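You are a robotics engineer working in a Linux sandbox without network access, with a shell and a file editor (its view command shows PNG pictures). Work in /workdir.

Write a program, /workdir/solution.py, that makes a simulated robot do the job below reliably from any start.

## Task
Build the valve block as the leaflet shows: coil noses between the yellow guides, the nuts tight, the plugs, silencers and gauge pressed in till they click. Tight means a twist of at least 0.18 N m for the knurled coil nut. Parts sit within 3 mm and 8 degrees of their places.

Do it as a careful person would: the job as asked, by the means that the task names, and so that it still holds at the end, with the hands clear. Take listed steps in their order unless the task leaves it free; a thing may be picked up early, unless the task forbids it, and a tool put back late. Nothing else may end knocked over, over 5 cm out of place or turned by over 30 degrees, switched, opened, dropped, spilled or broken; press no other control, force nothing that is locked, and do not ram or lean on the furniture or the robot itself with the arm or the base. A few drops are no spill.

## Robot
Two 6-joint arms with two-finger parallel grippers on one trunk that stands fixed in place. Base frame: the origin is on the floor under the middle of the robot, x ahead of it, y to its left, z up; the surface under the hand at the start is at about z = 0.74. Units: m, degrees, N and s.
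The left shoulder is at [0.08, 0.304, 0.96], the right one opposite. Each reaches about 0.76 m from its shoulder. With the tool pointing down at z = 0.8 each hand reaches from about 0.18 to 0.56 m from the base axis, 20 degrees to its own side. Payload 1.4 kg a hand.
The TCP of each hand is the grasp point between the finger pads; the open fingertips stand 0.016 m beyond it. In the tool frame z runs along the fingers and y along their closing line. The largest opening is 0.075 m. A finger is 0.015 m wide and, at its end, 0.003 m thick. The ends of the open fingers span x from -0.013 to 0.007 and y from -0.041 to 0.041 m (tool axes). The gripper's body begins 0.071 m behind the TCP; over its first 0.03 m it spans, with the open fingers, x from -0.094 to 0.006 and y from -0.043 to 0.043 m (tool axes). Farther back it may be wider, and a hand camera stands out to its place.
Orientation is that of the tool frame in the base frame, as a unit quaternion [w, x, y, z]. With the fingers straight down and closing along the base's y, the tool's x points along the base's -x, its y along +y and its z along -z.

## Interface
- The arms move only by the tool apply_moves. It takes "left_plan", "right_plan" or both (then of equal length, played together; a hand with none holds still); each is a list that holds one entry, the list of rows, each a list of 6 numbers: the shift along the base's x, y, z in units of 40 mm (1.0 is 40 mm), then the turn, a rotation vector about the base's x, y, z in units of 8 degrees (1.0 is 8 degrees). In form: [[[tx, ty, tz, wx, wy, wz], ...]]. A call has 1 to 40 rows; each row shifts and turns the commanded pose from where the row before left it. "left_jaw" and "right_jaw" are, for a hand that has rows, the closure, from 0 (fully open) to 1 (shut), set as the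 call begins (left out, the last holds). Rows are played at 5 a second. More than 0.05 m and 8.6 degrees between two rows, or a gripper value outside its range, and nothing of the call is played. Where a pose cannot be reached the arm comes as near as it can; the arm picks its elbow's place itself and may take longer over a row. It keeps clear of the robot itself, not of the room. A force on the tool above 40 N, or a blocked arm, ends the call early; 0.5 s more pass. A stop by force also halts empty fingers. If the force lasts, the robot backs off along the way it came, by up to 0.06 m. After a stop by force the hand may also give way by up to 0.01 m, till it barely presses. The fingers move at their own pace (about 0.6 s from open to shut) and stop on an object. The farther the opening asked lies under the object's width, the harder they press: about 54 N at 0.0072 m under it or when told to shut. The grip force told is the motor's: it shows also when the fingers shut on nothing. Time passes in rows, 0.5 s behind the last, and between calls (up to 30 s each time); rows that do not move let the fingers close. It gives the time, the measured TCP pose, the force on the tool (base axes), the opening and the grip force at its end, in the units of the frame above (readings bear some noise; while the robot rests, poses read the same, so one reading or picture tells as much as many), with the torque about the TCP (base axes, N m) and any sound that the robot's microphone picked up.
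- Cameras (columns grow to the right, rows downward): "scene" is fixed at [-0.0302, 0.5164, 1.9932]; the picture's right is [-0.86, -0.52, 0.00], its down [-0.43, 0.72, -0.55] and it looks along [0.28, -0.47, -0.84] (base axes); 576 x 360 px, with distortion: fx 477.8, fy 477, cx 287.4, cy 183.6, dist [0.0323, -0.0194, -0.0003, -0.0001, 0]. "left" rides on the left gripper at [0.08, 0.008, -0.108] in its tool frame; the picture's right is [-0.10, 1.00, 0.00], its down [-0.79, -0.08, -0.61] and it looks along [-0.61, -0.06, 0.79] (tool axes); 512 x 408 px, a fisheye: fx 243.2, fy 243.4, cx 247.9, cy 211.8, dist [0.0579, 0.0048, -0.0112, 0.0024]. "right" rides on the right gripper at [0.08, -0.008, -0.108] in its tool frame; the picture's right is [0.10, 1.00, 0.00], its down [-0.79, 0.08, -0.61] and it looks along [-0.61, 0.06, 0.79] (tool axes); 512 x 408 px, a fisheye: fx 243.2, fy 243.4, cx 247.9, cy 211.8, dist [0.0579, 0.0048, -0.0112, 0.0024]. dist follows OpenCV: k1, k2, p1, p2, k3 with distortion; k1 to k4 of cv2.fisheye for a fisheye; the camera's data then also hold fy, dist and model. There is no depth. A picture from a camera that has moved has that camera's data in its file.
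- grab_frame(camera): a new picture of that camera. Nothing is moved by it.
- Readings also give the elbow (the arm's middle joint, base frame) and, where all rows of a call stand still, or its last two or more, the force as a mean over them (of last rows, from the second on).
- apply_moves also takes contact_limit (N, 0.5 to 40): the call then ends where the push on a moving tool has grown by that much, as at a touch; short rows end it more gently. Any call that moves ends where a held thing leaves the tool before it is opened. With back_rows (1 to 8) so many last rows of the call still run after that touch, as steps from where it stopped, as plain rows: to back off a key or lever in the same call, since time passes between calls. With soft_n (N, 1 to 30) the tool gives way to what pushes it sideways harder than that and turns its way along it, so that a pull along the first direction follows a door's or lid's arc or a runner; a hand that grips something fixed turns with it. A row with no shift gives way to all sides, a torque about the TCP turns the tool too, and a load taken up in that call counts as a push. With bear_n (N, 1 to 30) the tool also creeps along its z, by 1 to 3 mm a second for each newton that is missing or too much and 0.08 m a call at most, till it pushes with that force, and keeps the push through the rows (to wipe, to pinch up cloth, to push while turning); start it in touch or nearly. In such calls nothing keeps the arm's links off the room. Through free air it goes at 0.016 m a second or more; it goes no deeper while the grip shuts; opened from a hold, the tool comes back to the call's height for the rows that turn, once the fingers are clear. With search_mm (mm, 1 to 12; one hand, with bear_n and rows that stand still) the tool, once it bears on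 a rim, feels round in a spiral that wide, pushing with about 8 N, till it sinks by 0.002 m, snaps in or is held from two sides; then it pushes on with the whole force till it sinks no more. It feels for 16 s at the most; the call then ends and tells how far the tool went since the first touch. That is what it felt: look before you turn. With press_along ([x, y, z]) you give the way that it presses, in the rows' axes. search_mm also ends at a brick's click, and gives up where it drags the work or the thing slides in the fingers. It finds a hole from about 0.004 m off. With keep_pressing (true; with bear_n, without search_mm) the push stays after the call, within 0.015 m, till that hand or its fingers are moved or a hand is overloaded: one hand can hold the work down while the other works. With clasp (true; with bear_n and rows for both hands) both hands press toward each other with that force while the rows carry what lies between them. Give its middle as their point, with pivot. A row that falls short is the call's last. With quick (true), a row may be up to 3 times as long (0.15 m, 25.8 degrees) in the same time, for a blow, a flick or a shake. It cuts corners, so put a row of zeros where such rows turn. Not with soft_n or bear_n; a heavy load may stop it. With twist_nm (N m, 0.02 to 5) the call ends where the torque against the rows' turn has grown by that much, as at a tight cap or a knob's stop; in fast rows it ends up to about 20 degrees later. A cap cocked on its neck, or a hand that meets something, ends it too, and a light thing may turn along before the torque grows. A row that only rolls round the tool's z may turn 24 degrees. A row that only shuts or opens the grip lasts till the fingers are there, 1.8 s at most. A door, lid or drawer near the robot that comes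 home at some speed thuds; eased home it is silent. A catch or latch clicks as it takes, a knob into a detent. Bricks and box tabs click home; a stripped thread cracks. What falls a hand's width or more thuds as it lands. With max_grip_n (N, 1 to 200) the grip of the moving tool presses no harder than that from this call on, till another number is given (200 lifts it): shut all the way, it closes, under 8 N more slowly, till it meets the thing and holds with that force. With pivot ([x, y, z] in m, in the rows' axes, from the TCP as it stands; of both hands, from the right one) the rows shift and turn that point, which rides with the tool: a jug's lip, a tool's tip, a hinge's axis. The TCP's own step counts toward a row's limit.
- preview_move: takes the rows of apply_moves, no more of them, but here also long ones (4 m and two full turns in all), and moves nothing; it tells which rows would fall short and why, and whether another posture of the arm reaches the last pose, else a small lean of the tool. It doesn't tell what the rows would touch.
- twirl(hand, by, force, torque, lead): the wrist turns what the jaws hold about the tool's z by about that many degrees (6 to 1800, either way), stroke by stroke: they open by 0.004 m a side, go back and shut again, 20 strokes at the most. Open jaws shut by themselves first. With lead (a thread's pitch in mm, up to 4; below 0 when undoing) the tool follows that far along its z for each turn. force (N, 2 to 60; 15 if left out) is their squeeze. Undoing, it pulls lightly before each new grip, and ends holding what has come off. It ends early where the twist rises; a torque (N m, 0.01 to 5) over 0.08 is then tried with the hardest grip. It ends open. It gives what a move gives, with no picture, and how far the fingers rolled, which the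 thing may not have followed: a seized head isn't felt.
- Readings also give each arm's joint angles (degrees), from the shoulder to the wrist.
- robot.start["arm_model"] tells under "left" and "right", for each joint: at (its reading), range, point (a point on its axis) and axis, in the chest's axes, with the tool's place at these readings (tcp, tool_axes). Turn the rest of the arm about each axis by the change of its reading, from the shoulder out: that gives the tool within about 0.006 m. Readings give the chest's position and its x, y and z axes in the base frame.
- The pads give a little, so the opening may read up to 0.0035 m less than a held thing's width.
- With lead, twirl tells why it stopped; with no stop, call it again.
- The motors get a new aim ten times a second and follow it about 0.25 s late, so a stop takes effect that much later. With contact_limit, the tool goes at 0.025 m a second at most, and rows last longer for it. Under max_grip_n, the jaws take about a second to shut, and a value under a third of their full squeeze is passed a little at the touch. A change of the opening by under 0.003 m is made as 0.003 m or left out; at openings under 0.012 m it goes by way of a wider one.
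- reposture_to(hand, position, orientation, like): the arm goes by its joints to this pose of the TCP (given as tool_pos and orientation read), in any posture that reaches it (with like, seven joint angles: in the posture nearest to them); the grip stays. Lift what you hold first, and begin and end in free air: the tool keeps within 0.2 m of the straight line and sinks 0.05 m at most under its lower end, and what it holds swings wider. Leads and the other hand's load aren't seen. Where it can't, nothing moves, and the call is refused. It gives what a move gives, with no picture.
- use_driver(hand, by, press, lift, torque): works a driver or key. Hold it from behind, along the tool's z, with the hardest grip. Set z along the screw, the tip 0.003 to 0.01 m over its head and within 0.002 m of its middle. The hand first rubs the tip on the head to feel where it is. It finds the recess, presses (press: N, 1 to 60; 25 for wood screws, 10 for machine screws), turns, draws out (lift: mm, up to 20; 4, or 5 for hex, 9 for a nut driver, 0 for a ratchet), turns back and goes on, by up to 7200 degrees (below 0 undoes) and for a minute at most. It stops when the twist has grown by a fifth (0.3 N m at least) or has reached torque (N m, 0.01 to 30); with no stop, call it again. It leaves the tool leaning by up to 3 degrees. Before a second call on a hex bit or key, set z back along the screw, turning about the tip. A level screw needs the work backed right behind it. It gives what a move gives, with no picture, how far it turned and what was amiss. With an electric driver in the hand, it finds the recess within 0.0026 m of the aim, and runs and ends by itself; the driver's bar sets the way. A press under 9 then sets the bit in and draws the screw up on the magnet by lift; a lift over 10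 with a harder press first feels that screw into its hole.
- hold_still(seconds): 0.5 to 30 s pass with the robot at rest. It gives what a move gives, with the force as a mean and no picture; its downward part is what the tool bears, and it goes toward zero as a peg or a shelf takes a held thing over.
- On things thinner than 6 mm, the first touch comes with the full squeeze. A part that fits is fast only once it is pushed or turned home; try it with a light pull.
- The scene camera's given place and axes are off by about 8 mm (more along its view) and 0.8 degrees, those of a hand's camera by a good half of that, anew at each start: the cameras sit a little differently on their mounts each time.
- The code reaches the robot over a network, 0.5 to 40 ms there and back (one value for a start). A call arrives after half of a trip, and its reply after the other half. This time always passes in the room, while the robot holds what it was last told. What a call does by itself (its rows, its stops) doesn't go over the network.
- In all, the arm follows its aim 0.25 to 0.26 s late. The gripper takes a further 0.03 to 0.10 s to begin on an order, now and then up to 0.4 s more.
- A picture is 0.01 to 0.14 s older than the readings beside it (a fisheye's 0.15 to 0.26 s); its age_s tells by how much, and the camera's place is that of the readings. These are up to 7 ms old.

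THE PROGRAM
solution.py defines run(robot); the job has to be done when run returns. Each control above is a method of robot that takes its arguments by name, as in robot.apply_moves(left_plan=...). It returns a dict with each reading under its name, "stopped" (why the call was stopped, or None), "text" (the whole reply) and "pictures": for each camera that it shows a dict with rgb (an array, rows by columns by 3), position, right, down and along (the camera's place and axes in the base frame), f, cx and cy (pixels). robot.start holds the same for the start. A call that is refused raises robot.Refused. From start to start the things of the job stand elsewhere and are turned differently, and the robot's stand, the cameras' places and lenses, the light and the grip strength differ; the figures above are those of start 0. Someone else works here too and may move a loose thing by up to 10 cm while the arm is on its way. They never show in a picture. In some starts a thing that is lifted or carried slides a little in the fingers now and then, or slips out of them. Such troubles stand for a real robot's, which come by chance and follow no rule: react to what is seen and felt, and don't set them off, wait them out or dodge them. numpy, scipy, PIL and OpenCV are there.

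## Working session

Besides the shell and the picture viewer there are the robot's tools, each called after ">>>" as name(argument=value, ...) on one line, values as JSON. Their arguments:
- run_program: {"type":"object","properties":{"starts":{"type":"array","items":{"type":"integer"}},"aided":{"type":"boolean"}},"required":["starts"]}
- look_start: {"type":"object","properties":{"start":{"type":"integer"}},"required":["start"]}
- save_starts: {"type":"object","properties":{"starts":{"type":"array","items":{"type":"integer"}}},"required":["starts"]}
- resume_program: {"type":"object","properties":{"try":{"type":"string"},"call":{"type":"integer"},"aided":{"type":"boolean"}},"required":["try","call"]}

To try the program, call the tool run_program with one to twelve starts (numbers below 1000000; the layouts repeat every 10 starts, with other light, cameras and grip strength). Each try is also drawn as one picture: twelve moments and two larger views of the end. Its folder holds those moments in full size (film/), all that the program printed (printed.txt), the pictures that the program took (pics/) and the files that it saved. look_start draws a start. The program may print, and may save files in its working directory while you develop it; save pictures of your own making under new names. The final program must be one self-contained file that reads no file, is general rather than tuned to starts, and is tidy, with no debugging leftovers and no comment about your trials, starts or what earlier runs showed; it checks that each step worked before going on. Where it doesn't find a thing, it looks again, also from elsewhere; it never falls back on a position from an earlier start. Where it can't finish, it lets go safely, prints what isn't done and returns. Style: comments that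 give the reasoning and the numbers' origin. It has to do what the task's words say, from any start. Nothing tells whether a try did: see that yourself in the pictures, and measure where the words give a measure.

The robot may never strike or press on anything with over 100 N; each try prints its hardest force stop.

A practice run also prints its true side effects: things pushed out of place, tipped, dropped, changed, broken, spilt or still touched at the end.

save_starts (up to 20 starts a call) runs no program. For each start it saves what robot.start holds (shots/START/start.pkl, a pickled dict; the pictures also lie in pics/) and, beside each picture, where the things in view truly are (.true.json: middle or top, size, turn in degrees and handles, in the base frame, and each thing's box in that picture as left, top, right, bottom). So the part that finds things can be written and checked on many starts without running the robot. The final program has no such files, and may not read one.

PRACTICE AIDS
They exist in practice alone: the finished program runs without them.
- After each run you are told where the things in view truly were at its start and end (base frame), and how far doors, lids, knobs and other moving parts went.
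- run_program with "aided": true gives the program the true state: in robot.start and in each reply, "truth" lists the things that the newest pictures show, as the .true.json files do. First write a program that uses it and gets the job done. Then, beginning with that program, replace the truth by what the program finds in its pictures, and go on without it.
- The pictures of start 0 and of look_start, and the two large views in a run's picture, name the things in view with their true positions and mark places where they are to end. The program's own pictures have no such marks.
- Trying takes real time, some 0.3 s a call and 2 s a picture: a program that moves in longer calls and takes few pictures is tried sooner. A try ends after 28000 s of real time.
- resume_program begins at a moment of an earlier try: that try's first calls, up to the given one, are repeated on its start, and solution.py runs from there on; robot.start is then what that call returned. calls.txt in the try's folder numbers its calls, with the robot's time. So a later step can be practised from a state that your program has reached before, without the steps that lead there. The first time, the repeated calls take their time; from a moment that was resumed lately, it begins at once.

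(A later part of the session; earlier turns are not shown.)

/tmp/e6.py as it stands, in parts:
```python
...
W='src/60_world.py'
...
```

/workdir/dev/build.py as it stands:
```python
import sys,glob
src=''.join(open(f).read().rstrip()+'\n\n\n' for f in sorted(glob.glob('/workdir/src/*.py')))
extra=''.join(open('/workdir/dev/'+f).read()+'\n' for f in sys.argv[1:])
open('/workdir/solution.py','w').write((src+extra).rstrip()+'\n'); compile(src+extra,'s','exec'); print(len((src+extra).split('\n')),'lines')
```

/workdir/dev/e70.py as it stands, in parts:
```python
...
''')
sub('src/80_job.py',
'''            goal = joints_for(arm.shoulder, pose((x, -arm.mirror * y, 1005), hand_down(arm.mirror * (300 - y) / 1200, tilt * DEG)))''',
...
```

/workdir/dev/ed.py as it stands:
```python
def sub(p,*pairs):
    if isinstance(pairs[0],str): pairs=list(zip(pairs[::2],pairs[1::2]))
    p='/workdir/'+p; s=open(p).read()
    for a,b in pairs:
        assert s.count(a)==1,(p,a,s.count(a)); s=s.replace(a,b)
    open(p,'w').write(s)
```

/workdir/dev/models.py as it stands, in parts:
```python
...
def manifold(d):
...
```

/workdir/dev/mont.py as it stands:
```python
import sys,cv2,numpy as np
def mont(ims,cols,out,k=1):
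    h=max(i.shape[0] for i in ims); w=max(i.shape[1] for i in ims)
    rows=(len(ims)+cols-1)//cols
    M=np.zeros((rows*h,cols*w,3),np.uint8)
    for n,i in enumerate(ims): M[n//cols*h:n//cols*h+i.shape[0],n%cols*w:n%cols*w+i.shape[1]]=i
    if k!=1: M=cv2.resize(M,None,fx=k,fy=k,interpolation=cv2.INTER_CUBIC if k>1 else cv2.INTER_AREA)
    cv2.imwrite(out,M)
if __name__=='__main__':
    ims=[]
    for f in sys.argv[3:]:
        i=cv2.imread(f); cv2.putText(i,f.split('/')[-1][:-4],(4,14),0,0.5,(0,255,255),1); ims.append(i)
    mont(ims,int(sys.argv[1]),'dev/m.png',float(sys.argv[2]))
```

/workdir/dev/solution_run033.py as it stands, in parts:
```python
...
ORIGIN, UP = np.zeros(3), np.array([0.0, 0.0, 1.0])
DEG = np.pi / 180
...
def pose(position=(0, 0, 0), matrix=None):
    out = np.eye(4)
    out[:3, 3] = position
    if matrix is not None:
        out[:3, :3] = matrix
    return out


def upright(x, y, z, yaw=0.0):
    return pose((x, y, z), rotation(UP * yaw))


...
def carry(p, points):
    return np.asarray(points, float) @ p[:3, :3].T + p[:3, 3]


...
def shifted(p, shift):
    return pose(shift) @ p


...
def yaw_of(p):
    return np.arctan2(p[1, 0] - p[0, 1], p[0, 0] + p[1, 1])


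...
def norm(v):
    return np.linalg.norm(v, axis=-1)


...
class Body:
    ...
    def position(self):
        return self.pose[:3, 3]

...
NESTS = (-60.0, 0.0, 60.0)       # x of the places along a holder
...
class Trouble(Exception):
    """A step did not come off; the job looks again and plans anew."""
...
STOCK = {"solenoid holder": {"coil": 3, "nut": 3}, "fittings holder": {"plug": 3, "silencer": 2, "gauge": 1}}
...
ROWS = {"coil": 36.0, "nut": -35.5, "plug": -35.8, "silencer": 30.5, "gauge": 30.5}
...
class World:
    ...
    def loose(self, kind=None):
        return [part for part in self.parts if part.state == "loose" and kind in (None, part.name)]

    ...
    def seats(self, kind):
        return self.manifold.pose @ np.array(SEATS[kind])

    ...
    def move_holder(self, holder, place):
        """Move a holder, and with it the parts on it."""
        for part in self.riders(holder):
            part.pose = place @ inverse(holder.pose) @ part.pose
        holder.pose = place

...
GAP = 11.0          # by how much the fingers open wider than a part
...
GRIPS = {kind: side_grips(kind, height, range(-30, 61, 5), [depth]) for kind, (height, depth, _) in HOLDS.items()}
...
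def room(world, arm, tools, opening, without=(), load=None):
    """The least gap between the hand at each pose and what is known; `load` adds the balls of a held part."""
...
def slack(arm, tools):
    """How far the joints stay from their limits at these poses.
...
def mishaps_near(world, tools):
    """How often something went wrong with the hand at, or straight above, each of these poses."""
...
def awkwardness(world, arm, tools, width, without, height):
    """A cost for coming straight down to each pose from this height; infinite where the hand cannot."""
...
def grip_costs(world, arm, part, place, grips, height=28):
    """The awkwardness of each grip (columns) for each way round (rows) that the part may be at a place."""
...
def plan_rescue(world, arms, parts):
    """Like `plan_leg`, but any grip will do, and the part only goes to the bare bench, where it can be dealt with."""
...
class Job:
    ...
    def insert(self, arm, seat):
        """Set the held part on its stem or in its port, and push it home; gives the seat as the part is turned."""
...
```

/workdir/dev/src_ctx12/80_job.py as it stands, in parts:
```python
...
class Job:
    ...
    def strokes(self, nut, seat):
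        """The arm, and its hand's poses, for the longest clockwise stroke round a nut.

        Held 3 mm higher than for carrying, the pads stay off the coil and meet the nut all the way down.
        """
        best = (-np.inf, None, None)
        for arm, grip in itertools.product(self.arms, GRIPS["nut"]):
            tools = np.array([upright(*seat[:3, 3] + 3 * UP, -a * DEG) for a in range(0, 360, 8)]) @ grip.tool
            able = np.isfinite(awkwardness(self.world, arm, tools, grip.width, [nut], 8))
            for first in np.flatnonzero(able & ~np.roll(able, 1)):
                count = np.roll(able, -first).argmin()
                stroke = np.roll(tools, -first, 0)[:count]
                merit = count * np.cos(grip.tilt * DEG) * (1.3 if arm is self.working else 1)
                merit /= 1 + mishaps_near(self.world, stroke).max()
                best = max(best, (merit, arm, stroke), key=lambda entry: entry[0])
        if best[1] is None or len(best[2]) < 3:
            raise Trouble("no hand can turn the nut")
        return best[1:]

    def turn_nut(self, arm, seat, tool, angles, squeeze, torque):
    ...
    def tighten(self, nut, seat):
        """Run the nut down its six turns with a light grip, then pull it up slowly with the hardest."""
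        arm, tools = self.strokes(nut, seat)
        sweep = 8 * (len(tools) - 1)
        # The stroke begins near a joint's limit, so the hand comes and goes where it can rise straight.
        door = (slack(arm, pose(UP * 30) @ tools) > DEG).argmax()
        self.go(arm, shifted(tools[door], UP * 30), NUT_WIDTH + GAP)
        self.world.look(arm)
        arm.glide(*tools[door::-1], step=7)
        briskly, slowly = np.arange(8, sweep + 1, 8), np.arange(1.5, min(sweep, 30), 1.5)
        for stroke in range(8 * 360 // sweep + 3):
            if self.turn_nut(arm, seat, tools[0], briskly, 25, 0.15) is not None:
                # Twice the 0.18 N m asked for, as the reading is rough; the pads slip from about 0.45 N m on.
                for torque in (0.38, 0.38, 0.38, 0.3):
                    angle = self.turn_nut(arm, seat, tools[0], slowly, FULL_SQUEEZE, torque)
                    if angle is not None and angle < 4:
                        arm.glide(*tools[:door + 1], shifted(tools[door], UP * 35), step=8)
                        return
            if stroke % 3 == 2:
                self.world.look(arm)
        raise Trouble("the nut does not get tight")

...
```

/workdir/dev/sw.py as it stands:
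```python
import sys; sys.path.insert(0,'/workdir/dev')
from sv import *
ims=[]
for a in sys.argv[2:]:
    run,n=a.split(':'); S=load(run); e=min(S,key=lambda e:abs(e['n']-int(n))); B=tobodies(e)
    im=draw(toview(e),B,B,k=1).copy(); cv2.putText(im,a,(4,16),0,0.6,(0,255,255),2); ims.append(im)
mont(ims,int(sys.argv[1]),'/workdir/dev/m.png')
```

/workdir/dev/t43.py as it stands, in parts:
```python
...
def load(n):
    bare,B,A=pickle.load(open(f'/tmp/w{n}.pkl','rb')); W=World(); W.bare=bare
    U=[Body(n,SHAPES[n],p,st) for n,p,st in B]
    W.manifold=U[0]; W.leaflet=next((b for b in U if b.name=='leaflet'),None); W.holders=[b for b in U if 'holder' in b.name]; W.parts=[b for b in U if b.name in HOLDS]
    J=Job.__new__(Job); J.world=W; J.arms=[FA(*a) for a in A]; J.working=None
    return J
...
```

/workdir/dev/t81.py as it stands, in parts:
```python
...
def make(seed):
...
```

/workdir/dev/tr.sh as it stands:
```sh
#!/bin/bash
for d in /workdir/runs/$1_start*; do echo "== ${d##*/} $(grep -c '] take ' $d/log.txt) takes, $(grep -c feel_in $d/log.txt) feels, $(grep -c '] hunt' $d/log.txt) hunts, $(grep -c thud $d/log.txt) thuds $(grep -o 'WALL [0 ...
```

```bash
cat /tmp/bash_jobs.1000/15bf47e917f4/stdout; cd /workdir/dev; python3 - <<'EOF'
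import re,glob
L=[l for f in sorted(glob.glob('/tmp/sweep[0-3].txt')) for l in open(f)]
R=[]
for l in L:
    c=[float(x) for x in re.findall(r'/(\d+|inf)',l)]; st=[int(x) for x in re.findall(r'\[[lr](\d+)@',l)]
    if c: R.append((max(c),min(st+[99]),l.strip()))
    else: print(l[:200])
print(len(R))
for r in sorted(R,reverse=True)[:8]: print(r[2][:230])
print('short strokes')
for r in sorted(R,key=lambda r:r[1])[:5]: print(r[2][:230])
EOF
```

```text
130
39 M(493,136,156) L700 co:l40w/2 co:l50w/1 co:NONE/1 nu:l25/3[l18@30] nu:l35/2[l30@5] nu:l40/2[l30@0] pl:l25/2 pl:l5/1 pl:l20/1 si:l0/1 si:l25/1 ga:l35/2 42
103 M(520,16,-57) L703 co:l50>r35/2 co:l50>r35/2 co:NONE/2 nu:l50/5[r16@50] nu:l35/5[r15@45] nu:l40/4[l17@40] pl:r20/1 pl:r20/1 pl:r20/1 si:r40/3 si:r30/2 ga:r35/1 29
130
67 M(575,-45,-123) L770 co:l50>r50w/5 co:l50>r40w/3 co:l50w>r30w/2 nu:l-5>r45/8[r12@55] nu:l55/6[r13@40] nu:l-5>r-15/4[r18@35] pl:r40/3 pl:r25/2 pl:r20/1 si:r20/1 si:r25/1 ga:r45>l60/6 42
46 M(536,-55,-160) L772 co:l55/3 co:l50/2 co:l40/2 nu:l55/7[r14@50] nu:l45/4[r16@35] nu:l0>r0/2[r29@10] pl:r40/3 pl:r25/2 pl:r15/1 si:r30/1 si:r30/1 ga:r55>l60/7 31
95 M(583,-39,-99) L787 co:l45/4 co:l55/3 co:l50>r35/2 nu:l45/7[l14@60] nu:l55/6[r13@45] nu:l55/5[r14@40] pl:r35/2 pl:r25/2 pl:r20/1 si:r30/2 si:r20/1 ga:r55/2 19
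82 M(535,30,-32) L760 co:l40w/3 co:l30w/2 co:l25w/2 nu:l40/7[l13@50] nu:l25/4[l15@35] nu:l0/2[l30@10] pl:r35/3 pl:r25/2 pl:r20/1 si:r60/6 si:r50/4 ga:r30/1 17
75 M(569,70,-36) L799 co:l50>l45w/4 co:l50>l35w/2 co:l40/2 nu:l40/7[l13@55] nu:l30/5[l15@40] nu:l-5/3[l19@30] pl:r35/3 pl:r30/2 pl:r30/1 si:r60/6 si:r50/4 ga:r40/1 26
91 M(534,42,-39) L752 co:l50>l40w/3 co:l50>l30w/2 co:l35/2 nu:l35/7[l12@45] nu:l25/4[l16@35] nu:l-5/2[l29@10] pl:r30/3 pl:l25/2 pl:r25/1 si:r55/5 si:r45/4 ga:r35/1 17
50 M(567,57,17) L824 co:l25>l45w/4 co:l30>l35w/3 co:l45>l20/2 nu:l35/6[l12@40] nu:l25/4[l17@40] nu:l0/3[l20@20] pl:r50/5 pl:r35/3 pl:r25/2 si:l45/7 si:l55/4 ga:r20/1 35
40 M(522,62,-27) L776 co:l50>l45w/4 co:l50>l30w/2 co:l50>l25w/2 nu:l40/7[l11@50] nu:l30/5[l14@40] nu:l-15/3[l20@30] pl:r35/3 pl:r25/2 pl:r20/1 si:r60/6 si:r45/4 ga:r30/1 37
short strokes
40 M(522,62,-27) L776 co:l50>l45w/4 co:l50>l30w/2 co:l50>l25w/2 nu:l40/7[l11@50] nu:l30/5[l14@40] nu:l-15/3[l20@30] pl:r35/3 pl:r25/2 pl:r20/1 si:r60/6 si:r45/4 ga:r30/1 37
109 M(545,-12,-152) L802 co:l50/4 co:l40/2 co:l35/2 nu:l50/7[l11@50] nu:l40/5[r15@45] nu:l35/3[r19@25] pl:r45/3 pl:r35/2 pl:r20/1 si:r30/1 si:r35/1 ga:r55>l55/5 15
50 M(567,57,17) L824 co:l25>l45w/4 co:l30>l35w/3 co:l45>l20/2 nu:l35/6[l12@40] nu:l25/4[l17@40] nu:l0/3[l20@20] pl:r50/5 pl:r35/3 pl:r25/2 si:l45/7 si:l55/4 ga:r20/1 35
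67 M(575,-45,-123) L770 co:l50>r50w/5 co:l50>r40w/3 co:l50w>r30w/2 nu:l-5>r45/8[r12@55] nu:l55/6[r13@40] nu:l-5>r-15/4[r18@35] pl:r40/3 pl:r25/2 pl:r20/1 si:r20/1 si:r25/1 ga:r45>l60/6 42
91 M(534,42,-39) L752 co:l50>l40w/3 co:l50>l30w/2 co:l35/2 nu:l35/7[l12@45] nu:l25/4[l16@35] nu:l-5/2[l29@10] pl:r30/3 pl:l25/2 pl:r25/1 si:r55/5 si:r45/4 ga:r35/1 17
```

```bash
cd /workdir/dev && cat > t82.py <<'EOF'
from t81 import *
for s in (39,103):
    J=make(s); W=J.world
    print(s,[(h.name,h.position.round(),round(yaw_of(h.pose)/DEG)) for h in W.holders],'leaflet',W.leaflet.position.round())
    for p in W.loose('coil'):
        c=np.array([grip_costs(W,a,p,p.pose,GRIPS['coil']) for a in J.arms])
        print(' coil',p.position.round(),round(yaw_of(p.pose)/DEG),'min',c.min().round(1),np.isfinite(c).sum(), 'rescue', plan_rescue(W,J.arms,[p]) is not None)
        if not np.isfinite(c).any():
            a=J.arms[0]
            tools=p.pose@np.array([g.tool for g in GRIPS['coil']])
            for g,t in zip(GRIPS['coil'],tools):
                col=np.array([shifted(t,UP*h) for h in (0,14,28)])
                sl=slack(a,col).min()/DEG
                if sl>-3: print('    w',g.width,'tilt',g.tilt,'slack %.1f'%sl,'room %.1f'%room(W,a,col,g.width+GAP,[p]).min(), 'w/o leaflet %.1f'%room(W,a,col,g.width+GAP,[p,W.leaflet]).min())
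EOF
python3 t82.py
```

```text
39 [('fittings holder', array([ 412., -102.,  740.]), -91), ('solenoid holder', array([604., 503., 740.]), -122)] leaflet [700. 165. 746.]
 coil [666. 535. 750.] -123 min inf 0 rescue False
 coil [634. 484. 750.] -122 min 1.3 2 rescue True
 coil [602. 433. 750.] -123 min 1.1 8 rescue True
103 [('fittings holder', array([ 523., -288.,  740.]), -126), ('solenoid holder', array([615., 299., 740.]), -54)] leaflet [703. -80. 746.]
 coil [612. 353. 750.] -91 min 2.1 4 rescue True
 coil [644. 321. 750.] -54 min 1.8 2 rescue True
 coil [680. 272. 750.] -54 min inf 0 rescue True
    w 24 tilt 60 slack 0.5 room -0.8 w/o leaflet -0.8
```

```bash
cd /workdir/dev && cat > t83.py <<'EOF'
from t43 import *
J=load(12); W=J.world; W.leaflet=None; W.manifold.pose=upright(450,-900,740); W.bare[:]=True
a=J.arms[0]
for kind in ('coil','nut','plug','silencer','gauge'):
    h=[h for h in W.holders if kind in STOCK[h.name]][0]; o=[x for x in W.holders if x is not h][0]
    W.move_holder(o,upright(450,-600,740)); W.move_holder(h,upright(450,300,740,-np.pi/2))
    saved={p:p.pose for p in W.parts}
    k=0
    for kk in STOCK[h.name]:
        for i,p in enumerate(W.loose(kk)):
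            p.pose=h.pose@upright(NESTS[2 if kk=='gauge' else i],ROWS[kk],10)
    p=W.loose(kind)[min(1,len(W.loose(kind))-1)]
    print(kind)
    for d in range(570,700,10):
        row=''
        for yaw in range(-50,51,10):
            W.move_holder(h,upright(450,300,740,(-90+yaw)*DEG)); W.move_holder(h,shifted(h.pose,(np.array([60+d,300,0])-p.position)*(1,1,0)))
            c=grip_costs(W,a,p,p.pose,GRIPS[kind]).min()
            row+=' #' if np.isfinite(c) else ' r' if plan_rescue(W,[a],[p]) else ' .'
        print('  ',d,row,flush=True)
        if '#' not in row and 'r' not in row: break
    W.move_holder(h,upright(450,900,740))
EOF
timeout 550 python3 t83.py
```

```text
coil
   570  # # # # # # # # # # #
   580  # # # # # # # # # # #
   590  # # # # # # # # # # #
   600  # # # # # # # # # # #
   610  # # # # # # # # # # #
   620  # # # # # # # # # # #
   630  # # # # # # # # # # #
   640  # # # # # # # # # # #
   650  # # # # # # # # # # #
   660  # # # # # # # # # # #
   670  r r # # # # # # # r #
   680  r r # # # # # # # r r
   690  r r r # # # # # r r r
nut
   570  # # # # # # # # # # #
   580  # # # # # # # # # # #
   590  # # # # # # # # # # #
   600  # # # # # # # # # # #
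   610  # # # # # # # # # # #
   620  # # # # # # # # # # #
   630  # # # # # # # # # # #
   640  # # # # # # # # # # #
   650  # # # # # # # # # # #
   660  # # # # # # # # # # #
   670  # # # # # # # # # # #
   680  # # # # # # # # # # #
   690  # # # # # # # # # # #
plug
   570  # # # # # # # # # # #
   580  # # # # # # # # # # #
   590  # # # # # # # # # # #
   600  # # # # # # # # # # #
   610  # # # # # # # # # # #
   620  # # # # # # # # # # #
   630  # # # # # # # # # # #
   640  # # # # # # # # # # #
   650  # # # # # # # # # # #
   660  # # # # # # # # # # #
   670  # # # # # # # # # # #
   680  r # # # # # # # # r #
   690  r r # # # # # # # r r
silencer
   570  # # # # # # # # # # #
   580  # # # # # # # # # # #
   590  # # # # # # # # # # #
   600  # # # # # # # # # # #
   610  # # # # # # # # # # #
   620  # # # # # # # # # # #
   630  # # # # # # # # # # #
   640  # # # # # # # # # # #
   650  # # # # # # # # # # #
   660  # # # # # # # # # # #
   670  # # # # # # # # # # #
   680  # # # # # # # # # # #
   690  # # # # # # # # # # #
gauge
   570  # # # # # # # # # # #
   580  # # # # # # # # # # #
   590  # # # # # # # # # # #
   600  # # # # # # # # # # #
   610  # # # # # # # # # # #
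   620  # # # # # # # # # # #
   630  # # # # # # # # # # #
   640  # # # # # # # # # # #
   650  # # # # # # # # # # #
   660  # # # # # # # # # # #
   670  # # # # # # # # # # #
   680  # # # # # # # # # # #
   690  # # # # # # # # # # #
```

```bash
cd /workdir/dev && cat > t84.py <<'EOF'
from t81 import *
for n in (10,11,12,13,14,15,16,18,19):
    J=load(n); print(n,[carry(a.calibration.local@a.calibration.base,a.shoulder).round() for a in J.arms],[(a.calibration.error[:6]/DEG).round(1) for a in J.arms])
for s in (39,103):
    J=make(s); a=J.arms[0]; sh=carry(a.calibration.local@a.calibration.base,a.shoulder)
    print(s,[round(norm((p.position-sh)[:2])) for p in J.world.loose('coil')])
EOF
python3 t84.py
```

```text
10 [array([ 48., 281., 959.]), array([  84., -320.,  959.])] [array([ 2.7,  0.3, -0.2,  0. , -0.4,  2.5]), array([1.7, 0.1, 0.2, 2.6, 2. , 1.2])]
11 [array([ 59., 325., 962.]), array([  28., -276.,  959.])] [array([-2.7,  0.3, -0.3, -0.8,  0.4, -1. ]), array([-3.5,  0.1, -0.2, -0.5,  1.6, -0.4])]
12 [array([ 62., 312., 962.]), array([  53., -293.,  959.])] [array([-1.2,  0.5, -0.6, -0. ,  0.3, -1.7]), array([-1. , -0.1,  0.7,  0.9, -1.3, -0.4])]
13 [array([ 27., 245., 959.]), array([ 106., -342.,  964.])] [array([ 6.2,  0.5, -0.2, -0.5,  0.3,  4.4]), array([ 5.3,  0.7,  0.2,  3.8, -0.3,  0.4])]
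14 [array([ -3., 301., 958.]), array([  53., -294.,  961.])] [array([ 3.2,  0.4, -1.5, -4.3, -0.5,  2.7]), array([ 2.8,  0.4, -0.1,  1.1,  0. , -0.7])]
15 [array([ 52., 312., 955.]), array([  54., -281.,  955.])] [array([-0. ,  0. , -0.2, -0.8, -0.9,  1.6]), array([-1. , -0.6, -0.4,  1.5, -0.1, -4.9])]
16 [array([ 87., 290., 964.]), array([  68., -310.,  958.])] [array([-1.4,  0.7, -0.3,  1.4,  0.5,  1.4]), array([-1.1, -0.1, -0.1,  0.8, -2.2,  1.9])]
18 [array([105., 301., 965.]), array([  90., -307.,  958.])] [array([-0.2,  0.3,  0.4,  3. , -2.2,  1.1]), array([-2.2, -0.6,  1.5,  1.8,  2.7, -4.1])]
19 [array([ 74., 326., 959.]), array([  62., -277.,  960.])] [array([-1.1,  0.5, -0.5, -0.5, -2.1,  0.7]), array([-2.2,  0.2, -0.2,  1.8, -0.1, -1.5])]
39 [702, 653, 605]
103 [618, 648, 684]
```

```bash
cd /workdir && bash dev/tr.sh 032 2>/dev/null | cut -c1-200 | head -40; cat dev/lg.sh; cat dev/x8.py | head -30
```

```text
== 032_start71 16 takes, 4 feels, 0 hunts, 0 thuds WALL 2637
== 032_start72 14 takes, 1 feels, 0 hunts, 0 thuds WALL 2256
== 032_start73 18 takes, 2 feels, 0 hunts, 0 thuds WALL 2847
[353 741] a holder has been moved 
[415 838] the fingers missed the nut 
[558 1157] a holder has been moved 
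== 032_start74 16 takes, 3 feels, 1 hunts, 0 thuds WALL 3515
[112 229] the coil does not go down 
[150 342] the coil is caught 
== 032_start75 13 takes, 0 feels, 0 hunts, 0 thuds WALL 2922
== 032_start77 14 takes, 0 feels, 2 hunts, 0 thuds WALL 3178
[70 142] the part slipped out of the fingers 
[420 859] the nut hangs from the fingertips 
== 032_start83 18 takes, 1 feels, 0 hunts, 0 thuds WALL 2780
[347 743] a holder has been moved 
[406 838] the fingers missed the nut 
[529 1125] a holder has been moved 
== 032_start84 16 takes, 0 feels, 2 hunts, 0 thuds WALL 3029
[547 1267] the nut is not where it was 
   x2
== 032_start85 13 takes, 2 feels, 0 hunts, 0 thuds WALL 3153
== 032_start87 12 takes, 1 feels, 0 hunts, 0 thuds WALL 2913
#!/bin/bash
# lg.sh run from to [width]
awk -v a=$2 -v b=$3 '{n=substr($1,2)+0; if ($1 ~ /^\[/ && n>=a && n<=b) print}' /workdir/runs/$1/log.txt | sed -E 's/ +/ /g; s/\[ /[/g; s/ \]/]/g' | cut -c1-${4:-170}
_run=run; _init=Job.__init__
def _keep(s,r): CTX['job']=s; _init(s,r)
Job.__init__=_keep
def run(robot):
    try: _run(Spy(robot))
    except Exception: L(traceback.format_exc()); print(traceback.format_exc()[-300:])
    n=sum(p.state=='home' for p in CTX['job'].world.parts); L('DONE',n); print('home',n); dump()
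```

```bash
cd /workdir && bash dev/lg.sh 032_start73 398 424 230 | grep -v "stops so far\|head pan"; echo; bash dev/lg.sh 032_start83 392 408 230 | grep -v "stops so far\|head pan"
```

```text
[398 820] play l 4 tool [521. 105. 873.8] F [2.9 -1.6 7.1] w 36.6
[399 822] play l 4 tool [521. 105. 873.8] F [4.2 -1.6 6.2] w 36.6
[400 823] play l 4 tool [521. 105. 873.8] F [2.9 -1.9 6.] w 36.6
[401 824] play l 4 tool [520.9 104.9 873.7] F [2.1 -0.8 5.5] w 36.6
[402 826] play l 1 tool [521.8 105.3 875.] F [11.4 -4.6 2.5] w 0.0
[403 827] play l 1 tool [522.3 105.2 876.1] F [0.6 -0.6 0.5] w 37.0
[405 828] look ma0.74/820 seen 0 sh-1.00 tool [522.3 105.6 875.9] ERR [0.2 0.2 0.6] tilt 0 TRUE [-0.2 -0.1 6.5] yaw -78 
[406 830] play l 4 tool [520.2 105.1 874.4] F [-1.7 0.3 1.3] w 36.9
[407 831] play l 4 tool [519.9 105.4 873.7] F [1.3 -0.6 4.8] w 36.9
[408 832] play l 4 tool [519.4 105.6 873.6] F [-0.7 0.5 5.5] w 36.9
[409 834] play l 4 tool [519.4 105.6 873.6] F [-1.3 0.3 5.] w 36.9
[410 835] play l 4 tool [518.9 105. 873.2] F [-3.3 0.7 3.9] w 36.9
[411 836] play l 1 tool [519.7 103.5 876.2] F [-10.5 4.6 -2.7] w 16.6
[412 837] play l 1 tool [521.1 103.9 877.6] F [-3. 2. -1.3] w 36.7
[413 838] restate [0. 0. 0.] dq 0.2 elbow 36
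[415 838] look ma0.74/822 seen 0 sh-1.00 tool [521.6 104.9 877.9] ERR [0.2 0.2 0.6] tilt 0 TRUE [-0.2 -0.1 6.5] yaw -77 
[415 838] TROUBLE the fingers missed the nut 
[415 838] recover
[416 840] play l 1 tool [521.9 105.2 877.6] F [-0.9 0.7 -0.7] w 47.7
[417 842] play l 6 tool [536.5 101.7 907.2] F [1.8 0.4 0.6] w 47.7
[417 842] fit_part nut [510. 109. 832.]
[419 843] look ma0.76/937 seen 0 sh-1.00 tool [536. 101.4 906.9] ERR [0.2 0.2 0.6] tilt 0 TRUE [-0.2 -0.1 6.5] yaw -77 
[419 843] MEASURE nut 7.9 sh 0.77 ERR [0.2 0.3 1.4] tilt 0 TRUE [-0.2 -0.1 6.5] yaw -77
[419 843] tighten nut [510. 109. 832.]
[419 843] strokes nut [510. 109. 832.]
[420 846] play l 7 tool [508.6 107.9 883.4] F [-0.6 0.2 -0.6] w 36.7
[422 847] look ma0.73/955 seen 0 sh-1.00 tool [509.3 108.4 883.4] ERR [0.2 0.3 1.4] tilt 0 TRUE [-0.2 -0.1 6.5] yaw -77 
[423 850] play l 11 tool [511. 106.1 857.9] F [-1.8 1.3 -0.8] w 36.7
[424 851] play l 4 tool [507.7 107.3 852.] F [0.1 0.9 -0.7] w 36.7

[392 823] play l 4 tool [520.9 104. 873.5] F [1. -0.6 5.1] w 36.6
[393 825] play l 1 tool [519.3 103.9 875.6] F [-10.7 3.8 -1.3] w 0.0
[394 826] play l 1 tool [519. 104. 875.4] F [3.1 -0.4 1.3] w 37.1
[396 827] look ma0.74/782 seen 0 sh-1.00 tool [519.2 105.5 875.4] ERR [0.2 0.2 0.5] tilt 0 TRUE [-0.2 -0.1 6.5] yaw -76 
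[397 829] play l 4 tool [518.2 104.9 874.4] F [-2.6 1. 1.5] w 37.1
[398 830] play l 4 tool [518.2 105.1 874.] F [2.9 -1.6 5.] w 36.9
[399 831] play l 4 tool [517.7 105.8 873.4] F [-2.1 1.2 5.] w 36.9
[400 832] play l 4 tool [518.1 106.1 873.4] F [2.4 -0.2 5.7] w 36.9
[401 834] play l 4 tool [518. 106.1 873.4] F [2.8 -0.5 6.1] w 36.9
[402 836] play l 1 tool [517.6 107. 875.] F [-13.3 5.6 -1.7] w 0.0
[403 837] play l 1 tool [518. 106.7 875.] F [3.9 -1.8 0.9] w 37.1
[404 838] restate [-0.1 -0.1 -0.2] dq 0.5 elbow 37
[406 838] look ma0.71/759 seen 0 sh-1.00 tool [517.9 105.8 874.4] ERR [0.2 0.2 0.5] tilt 0 TRUE [-0.2 -0.1 6.5] yaw -72 
[406 838] TROUBLE the fingers missed the nut 
[406 838] recover
[407 840] play l 1 tool [518. 105.5 874.5] F [-0.1 0.7 0.1] w 47.9
[408 842] play l 6 tool [537.2 99.8 907.6] F [-1.8 0.6 -0.3] w 47.9
[408 842] fit_part nut [510. 109. 832.]
```

```bash
cd /workdir && bash dev/lg.sh 032_start73 384 398 200 | grep -v "stops so far\|head pan"; echo; bash dev/lg.sh 032_start83 378 391 200 | grep -v "stops so far\|head pan"; python3 dev/sw.py 2 032_start73:394 032_start73:405
```

```text
[384 797] play l 11 foot [0.2 0.3 7.] lean [-0.1 -0.2] yaw -0.0 F [1.1 -0.5 2.6] w 24.8
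[384 797] start_nut left
[385 799] play l 5 foot [0. -1. 8.3] lean [-0.2 -0.] yaw -0.0 F [8.9 -3.9 1.] w 24.8
[386 801] play l 7 foot [0.4 -0.9 8.3] lean [-0.3 -0.2] yaw -0.0 F [-3.8 1. -3.8] w 24.8
[387 802] play l 2 foot [-0.4 -0.1 7.4] lean [-0.3 -0.3] yaw 0.0 F [-3.3 3.1 -0.3] w 24.8
[387 802] PULL True -0.0 foot [-0.4 -0.1 7.4] lean [-0.3 -0.3] yaw 0.0
[387 802] let_go left placed
[388 803] play l 1 foot [-0.7 -0.4 8.] lean [-0.3 -0.3] yaw 0.0 F [0.1 0.7 1.] w 36.7
[389 805] play l 7 tool [512.7 107. 897.8] F [7.6 -4.3 1.] w 36.7
[390 806] restate [-0.1 1. -0.7] dq 0.1 elbow 42
[392 807] look ma0.76/1139 seen 0 sh-1.00 tool [512.2 108.8 896.9] ERR [-0.6 -0.4 1.5] tilt 0 TRUE [-0.2 -0.1 6.5] yaw -82 
[392 807] MEASURE nut 7.1 sh 0.61 ERR [0.2 0.2 0.6] tilt 0 TRUE [-0.2 -0.1 6.5] yaw -82
[392 807] tighten nut [510. 109. 832.]
[392 807] strokes nut [510. 109. 832.]
[393 814] play l 31 tool [527.4 102.5 885.3] F [-1.2 0.7 -0.9] w 36.7
[395 815] look ma0.74/904 seen 0 sh-1.00 tool [528.6 103.7 886.1] ERR [0.2 0.2 0.6] tilt 0 TRUE [-0.2 -0.1 6.5] yaw -82 
[396 818] play l 8 tool [521.4 105. 874.] F [-1.5 0.2 5.] w 36.7
[397 819] play l 4 tool [520.8 104.8 873.7] F [-3. 0.3 4.] w 36.7
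[398 820] play l 4 tool [521. 105. 873.8] F [2.9 -1.6 7.1] w 36.6

[378 800] play l 2 foot [-0.1 -0.5 7.] lean [-0. 0.2] yaw -0.0 F [-1.1 -0.3 0.1] w 24.8
[378 800] PULL True 0.2 foot [-0.1 -0.5 7.] lean [-0. 0.2] yaw -0.0
[378 800] let_go left placed
[379 802] play l 1 foot [0. -0.5 7.] lean [-0. 0.2] yaw 0.0 F [-1.8 0.8 -0.4] w 36.7
[380 804] play l 7 tool [511.6 109. 897.] F [-7.3 3. -2.9] w 36.7
[381 804] restate [0.5 -0.2 0.] dq 0.2 elbow 44
[383 805] look ma0.75/1134 seen 0 sh-1.00 tool [511.6 109.5 897.1] ERR [0.2 -0.3 0.5] tilt 0 TRUE [-0.2 -0.1 6.5] yaw -84 
[383 805] MEASURE nut 7.0 sh 0.58 ERR [0.2 0.2 0.5] tilt 0 TRUE [-0.2 -0.1 6.5] yaw -84
[383 805] tighten nut [510. 109. 832.]
[383 805] strokes nut [510. 109. 832.]
[384 813] play l 31 tool [529.1 101. 886.5] F [-1. 0.2 -1.1] w 36.7
[386 814] look ma0.75/898 seen 0 sh-1.00 tool [530.3 101.7 887.1] ERR [0.2 0.2 0.5] tilt 0 TRUE [-0.2 -0.1 6.5] yaw -84 
[387 816] play l 8 tool [521.5 104.4 874.1] F [0.3 -1.1 4.1] w 36.7
[388 818] play l 4 tool [521.1 104.4 873.9] F [2.6 -0.6 6.1] w 36.6
[389 819] play l 4 tool [521. 104.8 873.8] F [0.2 -0.8 5.6] w 36.6
[390 820] play l 4 tool [520.9 104.6 873.9] F [2.9 -1.5 6.5] w 36.6
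[391 822] play l 4 tool [520.9 104.2 873.5] F [-1.2 0.8 4.6] w 36.7
```

View /workdir/dev/m.png

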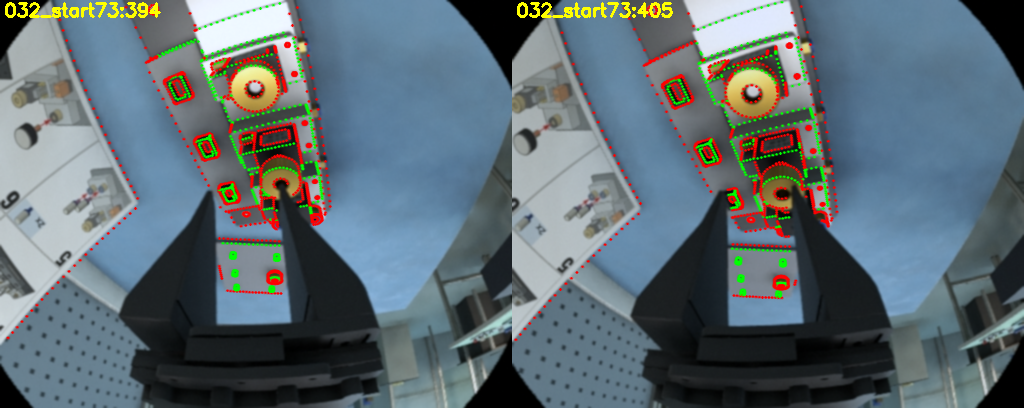

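```bash
cd /workdir && python3 - <<'EOF'
L=[l.split() for l in open('runs/033_start104/calls.txt')]
t=0;out=[]
for l in L:
    dt=float(l[1])-t; t=float(l[1])
    if int(l[0])>925: out.append(f"{l[0]}:{l[3][0]}{dt:.0f}" if l[3][0] in 'a' else f"{l[0]}:{l[3][0].upper()}")
print(' '.join(out))
import os
P=sorted((int(f.split('_')[0]),f) for f in os.listdir('runs/033_start104/pics') if f.endswith('png'))
G=[l[0] for l in L if l[3]=='grab_frame']
print([(g,p[1][:-4]) for g,p in zip(G,P[3:])][-30:])
EOF
```

```text
926:G 927:a2 928:H 929:G 930:a2 931:a1 932:a1 933:a1 934:a1 935:a2 936:a7 937:H 938:G 939:a4 940:R 941:H 942:G 943:a2 944:a1 945:a1 946:a1 947:a1 948:a4 949:a3 950:H 951:H 952:G 953:a2 954:a1 955:a1 956:a1 957:a1 958:a4 959:a3 960:R 961:H 962:G 963:a2 964:a1 965:a1 966:a1 967:a1 968:a4 969:a3 970:H 971:G 972:a2 973:a1 974:a1 975:a1 976:a1 977:a3 978:a3 979:R 980:H 981:G 982:a2 983:a1 984:a1 985:a1 986:a1 987:a4 988:a3 989:H 990:G 991:a2 992:a1 993:a1 994:a1 995:a1 996:a3 997:a2 998:a6 999:R 1000:H 1001:G 1002:a3 1003:a1 1004:a2 1005:a3 1006:H 1007:G 1008:a5 1009:H 1010:G 1011:a4 1012:H 1013:G 1014:a4 1015:H 1016:G 1017:a17 1018:H 1019:G 1020:a3 1021:H 1022:G 1023:a2 1024:R 1025:H 1026:G 1027:a2 1028:a1 1029:a2 1030:a7 1031:H 1032:G 1033:a3 1034:H 1035:G 1036:a2 1037:a1 1038:a1 1039:a1 1040:a1 1041:a3 1042:a2 1043:R 1044:H 1045:G 1046:a2 1047:a1 1048:a1 1049:a3 1050:a10 1051:R 1052:a3 1053:a4 1054:H 1055:G 1056:a2 1057:a1 1058:a1 1059:a1 1060:a1 1061:a3 1062:a3 1063:a4 1064:a1 1065:a2 1066:R 1067:H 1068:G 1069:a6
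[('884', '947_right'), ('887', '950_right'), ('900', '963_right'), ('903', '966_right'), ('906', '969_right'), ('909', '972_right'), ('915', '978_right'), ('923', '986_left'), ('926', '989_left'), ('929', '992_left'), ('938', '1002_left'), ('942', '1006_left'), ('952', '1016_left'), ('962', '1026_left'), ('971', '1035_left'), ('981', '1045_left'), ('990', '1054_left'), ('1001', '1065_left'), ('1007', '1072_left'), ('1010', '1075_left'), ('1013', '1078_left'), ('1016', '1081_left'), ('1019', '1084_left'), ('1022', '1087_left'), ('1026', '1091_left'), ('1032', '1097_left'), ('1035', '1100_left'), ('1045', '1110_left'), ('1055', '1120_left'), ('1068', '1134_left')]
```

```bash
cd /workdir && python3 - <<'EOF'
import cv2,numpy as np,sys
sys.path.insert(0,'dev')
from mont import mont
ims=[]
for n in (992,1002,1006,1026,1054,1097,1110,1120):
    im=cv2.imread(f'runs/033_start104/pics/{n}_left.png')[30:290,130:390]; im=cv2.resize(im,None,fx=1.2,fy=1.2,interpolation=cv2.INTER_CUBIC); cv2.putText(im,str(n),(4,16),0,0.6,(0,255,255),2); ims.append(im)
mont(ims,4,'dev/m.png')
EOF
```

```text
(no output)
```

View /workdir/dev/m.png

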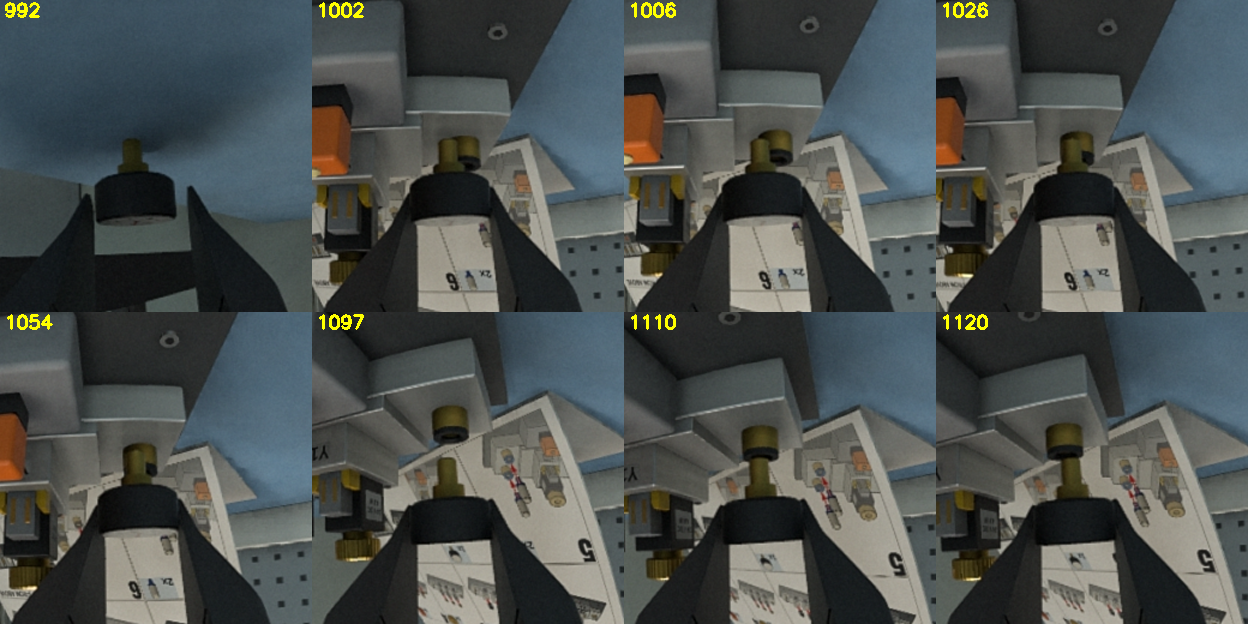

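```bash
cd /workdir && cat > dev/e80.py <<'EOF'
from ed import sub
sub('src/80_job.py',
'''        """The arm, and its hand's poses, for the longest clockwise stroke round a nut.

        Held 3 mm higher than for carrying, the pads stay off the coil and meet the nut all the way down.
        """
        best = (-np.inf, None, None)
''','''        """The longest clockwise stroke round a nut: the arm, its hand's poses, and the one to come and go by.

        Held 3 mm higher than for carrying, the pads stay off the coil and meet the nut all the way down.
        """
        choices = []
''',
'''                merit = count * np.cos(grip.tilt * DEG) * (1.3 if arm is self.working else 1)
                merit /= 1 + mishaps_near(self.world, stroke).max()
                best = max(best, (merit, arm, stroke), key=lambda entry: entry[0])
        if best[1] is None or len(best[2]) < 3:
            raise Trouble("no hand can turn the nut")
        return best[1:]
''','''                # A stroke begins near a joint's limit, so the hand comes and goes where it can rise straight.
                doors = np.flatnonzero(slack(arm, pose(UP * 30) @ stroke) > DEG)
                if count >= 3 and len(doors):
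                    merit = count * np.cos(grip.tilt * DEG) * (1.3 if arm is self.working else 1)
                    choices.append((merit / (1 + mishaps_near(self.world, stroke).max()), arm, stroke, doors[0]))
        if not choices:
            raise Trouble("no hand can turn the nut")
        return max(choices, key=lambda choice: choice[0])[1:]
''',
'''        arm, tools = self.strokes(nut, seat)
        sweep = 8 * (len(tools) - 1)
        # The stroke begins near a joint's limit, so the hand comes and goes where it can rise straight.
        door = (slack(arm, pose(UP * 30) @ tools) > DEG).argmax()
''','''        arm, tools, door = self.strokes(nut, seat)
        sweep = 8 * (len(tools) - 1)
''')
EOF
cd dev && cat ed.py | head -12; cd /workdir && PYTHONPATH=dev python3 dev/e80.py; grep -n "strokes" dev/log.py src/*.py
cat > dev/t85.py <<'EOF'
from t81 import *
def old(self, nut, seat):
    best = (-np.inf, None, None)
    for arm, grip in itertools.product(self.arms, GRIPS["nut"]):
        tools = np.array([upright(*seat[:3, 3] + 3 * UP, -a * DEG) for a in range(0, 360, 8)]) @ grip.tool
        able = np.isfinite(awkwardness(self.world, arm, tools, grip.width, [nut], 8))
        for first in np.flatnonzero(able & ~np.roll(able, 1)):
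            count = np.roll(able, -first).argmin(); stroke = np.roll(tools, -first, 0)[:count]
            best = max(best, (count * np.cos(grip.tilt * DEG), arm, stroke), key=lambda entry: entry[0])
    return best[1:]
res=[]
for s in range(int(sys.argv[1]),130,2):
    J=make(s); W=J.world
    if len(W.parts)<12: continue
    for k in ('coil','nut'):
        for p,seat in zip(W.loose(k),W.seats(k)): p.pose=seat; p.state='home'
    for p in [p for p in W.parts if p.name=='nut']:
        a0,t0=old(J,p,p.pose)
        try: a,t,d=J.strokes(p,p.pose); res.append((len(t0),len(t),d))
        except Trouble: res.append((len(t0),0,0))
res=np.array(res); ch=res[res[:,0]!=res[:,1]]
print(len(res),'changed',len(ch),'none',(res[:,1]==0).sum(),'min',res[:,1].min(),[tuple(map(int,c)) for c in ch])
EOF
cd dev; export OMP_NUM_THREADS=1 OPENBLAS_NUM_THREADS=1; timeout 500 python3 t85.py 0 & timeout 500 python3 t85.py 1; wait
```

```text
def sub(p,*pairs):
    if isinstance(pairs[0],str): pairs=list(zip(pairs[::2],pairs[1::2]))
    p='/workdir/'+p; s=open(p).read()
    for a,b in pairs:
        assert s.count(a)==1,(p,a,s.count(a)); s=s.replace(a,b)
    open(p,'w').write(s)
src/80_job.py:322:    def strokes(self, nut, seat):
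src/80_job.py:368:        arm, tools, door = self.strokes(nut, seat)
195 changed 7 none 0 min 11 [(29, 23, 1), (29, 24, 1), (28, 22, 1), (30, 23, 1), (30, 24, 2), (27, 23, 1), (25, 22, 1)]
195 changed 6 none 0 min 11 [(29, 25, 2), (26, 23, 2), (26, 23, 2), (27, 23, 2), (27, 23, 2), (29, 24, 2)]
```

```bash
cd /workdir && python3 dev/build.py log.py x8.py
```

```text
2354 lines
```

>>> run_program(starts=[103,104], aided=true)

```text
start 103: the program ran to its end; ended at 1836 s after 901 calls; force stops 0; side effects: none; picture: runs/034_start103/film.png
truly, at the start (base frame, m): valve manifold middle [0.548, 0.109, 0.791], turned 94.0 degrees; solenoid coil middle [0.649, 0.446, 0.765], turned -103.0 degrees; solenoid coil middle [0.636, 0.388, 0.765], turned -103.0 degrees; solenoid coil middle [0.622, 0.329, 0.765], turned -103.0 degrees; knurled coil nut middle [0.564, 0.447, 0.758], turned -176.0 degrees; knurled coil nut middle [0.571, 0.403, 0.758], turned -103.0 degrees; knurled coil nut middle [0.558, 0.344, 0.758], turned -103.0 degrees; indicator plug middle [0.443, -0.126, 0.764], turned -77.0 degrees; indicator plug middle [0.441, -0.204, 0.764], turned 158.0 degrees; indicator plug middle [0.469, -0.243, 0.764], turned -77.0 degrees; silencer middle [0.507, -0.112, 0.773], turned -77.0 degrees; silencer middle [0.521, -0.17, 0.773], turned -77.0 degrees; pressure gauge middle [0.534, -0.229, 0.771], turned -77.0 degrees; fittings holder middle [0.491, -0.177, 0.752], turned -77.0 degrees; solenoid holder middle [0.606, 0.395, 0.749], turned -103.0 degrees
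truly, at the end (base frame, m): valve manifold middle [0.548, 0.109, 0.791], turned 94.0 degrees; solenoid coil middle [0.524, 0.165, 0.817], turned 93.0 degrees; solenoid coil middle [0.532, 0.049, 0.817], turned 96.0 degrees; solenoid coil middle [0.528, 0.107, 0.817], turned 95.0 degrees; knurled coil nut middle [0.526, 0.049, 0.84], turned 112.0 degrees; knurled coil nut middle [0.519, 0.165, 0.84], turned 26.0 degrees; knurled coil nut middle [0.522, 0.107, 0.84], turned 8.0 degrees; indicator plug middle [0.586, 0.111, 0.794], turned -86.0 degrees; indicator plug middle [0.59, 0.053, 0.795], turned 95.0 degrees; indicator plug middle [0.582, 0.169, 0.794], turned 95.0 degrees; silencer middle [0.538, 0.226, 0.796], turned -108.0 degrees; silencer middle [0.498, 0.224, 0.796], turned -107.0 degrees; pressure gauge middle [0.534, -0.01, 0.794], turned 13.0 degrees; fittings holder middle [0.491, -0.177, 0.752], turned -77.0 degrees; solenoid holder middle [0.607, 0.395, 0.749], turned -103.0 degrees
home 12

start 104: the program ran to its end; ended at 2292 s after 1074 calls; force stops 0; side effects: none; picture: runs/034_start104/film.png
truly, at the start (base frame, m): valve manifold middle [0.546, -0.014, 0.791], turned -127.0 degrees; solenoid coil middle [0.544, 0.328, 0.765], turned -158.0 degrees; solenoid coil middle [0.523, 0.284, 0.765], turned -122.0 degrees; solenoid coil middle [0.491, 0.233, 0.765], turned -122.0 degrees; knurled coil nut middle [0.499, 0.369, 0.758], turned -122.0 degrees; knurled coil nut middle [0.448, 0.321, 0.758], turned 79.0 degrees; knurled coil nut middle [0.435, 0.268, 0.758], turned -122.0 degrees; indicator plug middle [0.561, -0.243, 0.764], turned -99.0 degrees; indicator plug middle [0.552, -0.302, 0.764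], turned -99.0 degrees; indicator plug middle [0.543, -0.361, 0.764], turned -99.0 degrees; silencer middle [0.627, -0.253, 0.773], turned -99.0 degrees; silencer middle [0.617, -0.313, 0.773], turned -99.0 degrees; pressure gauge middle [0.608, -0.372, 0.771], turned -99.0 degrees; solenoid holder middle [0.498, 0.299, 0.749], turned -122.0 degrees; fittings holder middle [0.588, -0.308, 0.752], turned -99.0 degrees
truly, at the end (base frame, m): valve manifold middle [0.547, -0.014, 0.791], turned -127.0 degrees; solenoid coil middle [0.528, -0.073, 0.817], turned -125.0 degrees; solenoid coil middle [0.563, -0.026, 0.817], turned -125.0 degrees; solenoid coil middle [0.597, 0.02, 0.817], turned -128.0 degrees; knurled coil nut middle [0.602, 0.017, 0.84], turned 163.0 degrees; knurled coil nut middle [0.567, -0.03, 0.84], turned -20.0 degrees; knurled coil nut middle [0.532, -0.076, 0.84], turned 15.0 degrees; indicator plug middle [0.551, 0.055, 0.795], turned -126.0 degrees; indicator plug middle [0.481, -0.038, 0.795], turned -127.0 degrees; indicator plug middle [0.516, 0.009, 0.795], turned -127.0 degrees; silencer middle [0.478, -0.11, 0.796], turned -31.0 degrees; silencer middle [0.51, -0.134, 0.796], turned -24.0 degrees; pressure gauge middle [0.635, 0.067, 0.794], turned 56.0 degrees; solenoid holder middle [0.498, 0.3, 0.749], turned -122.0 degrees; fittings holder middle [0.587, -0.308, 0.752], turned -99.0 degrees
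home 12
```

```bash
cd /workdir; bash dev/tr.sh 034 2>/dev/null | cut -c1-200; n=$(grep "TROUBLE the gauge" runs/034_start104/log.txt | head -1 | sed -E 's/^\[ *([0-9]+).*/\1/'); echo $n; [ -n "$n" ] && bash dev/lg.sh 034_start104 $((n-76)) $((n-42)) 190 | grep -v "stops so far\|head pan"
```

```text
== 034_start103 18 takes, 1 feels, 0 hunts, 0 thuds WALL 3034
[178 356] a holder has been moved 
   x2
== 034_start104 15 takes, 3 feels, 1 hunts, 0 thuds WALL 3813
[87 187] the coil does not go down 
```

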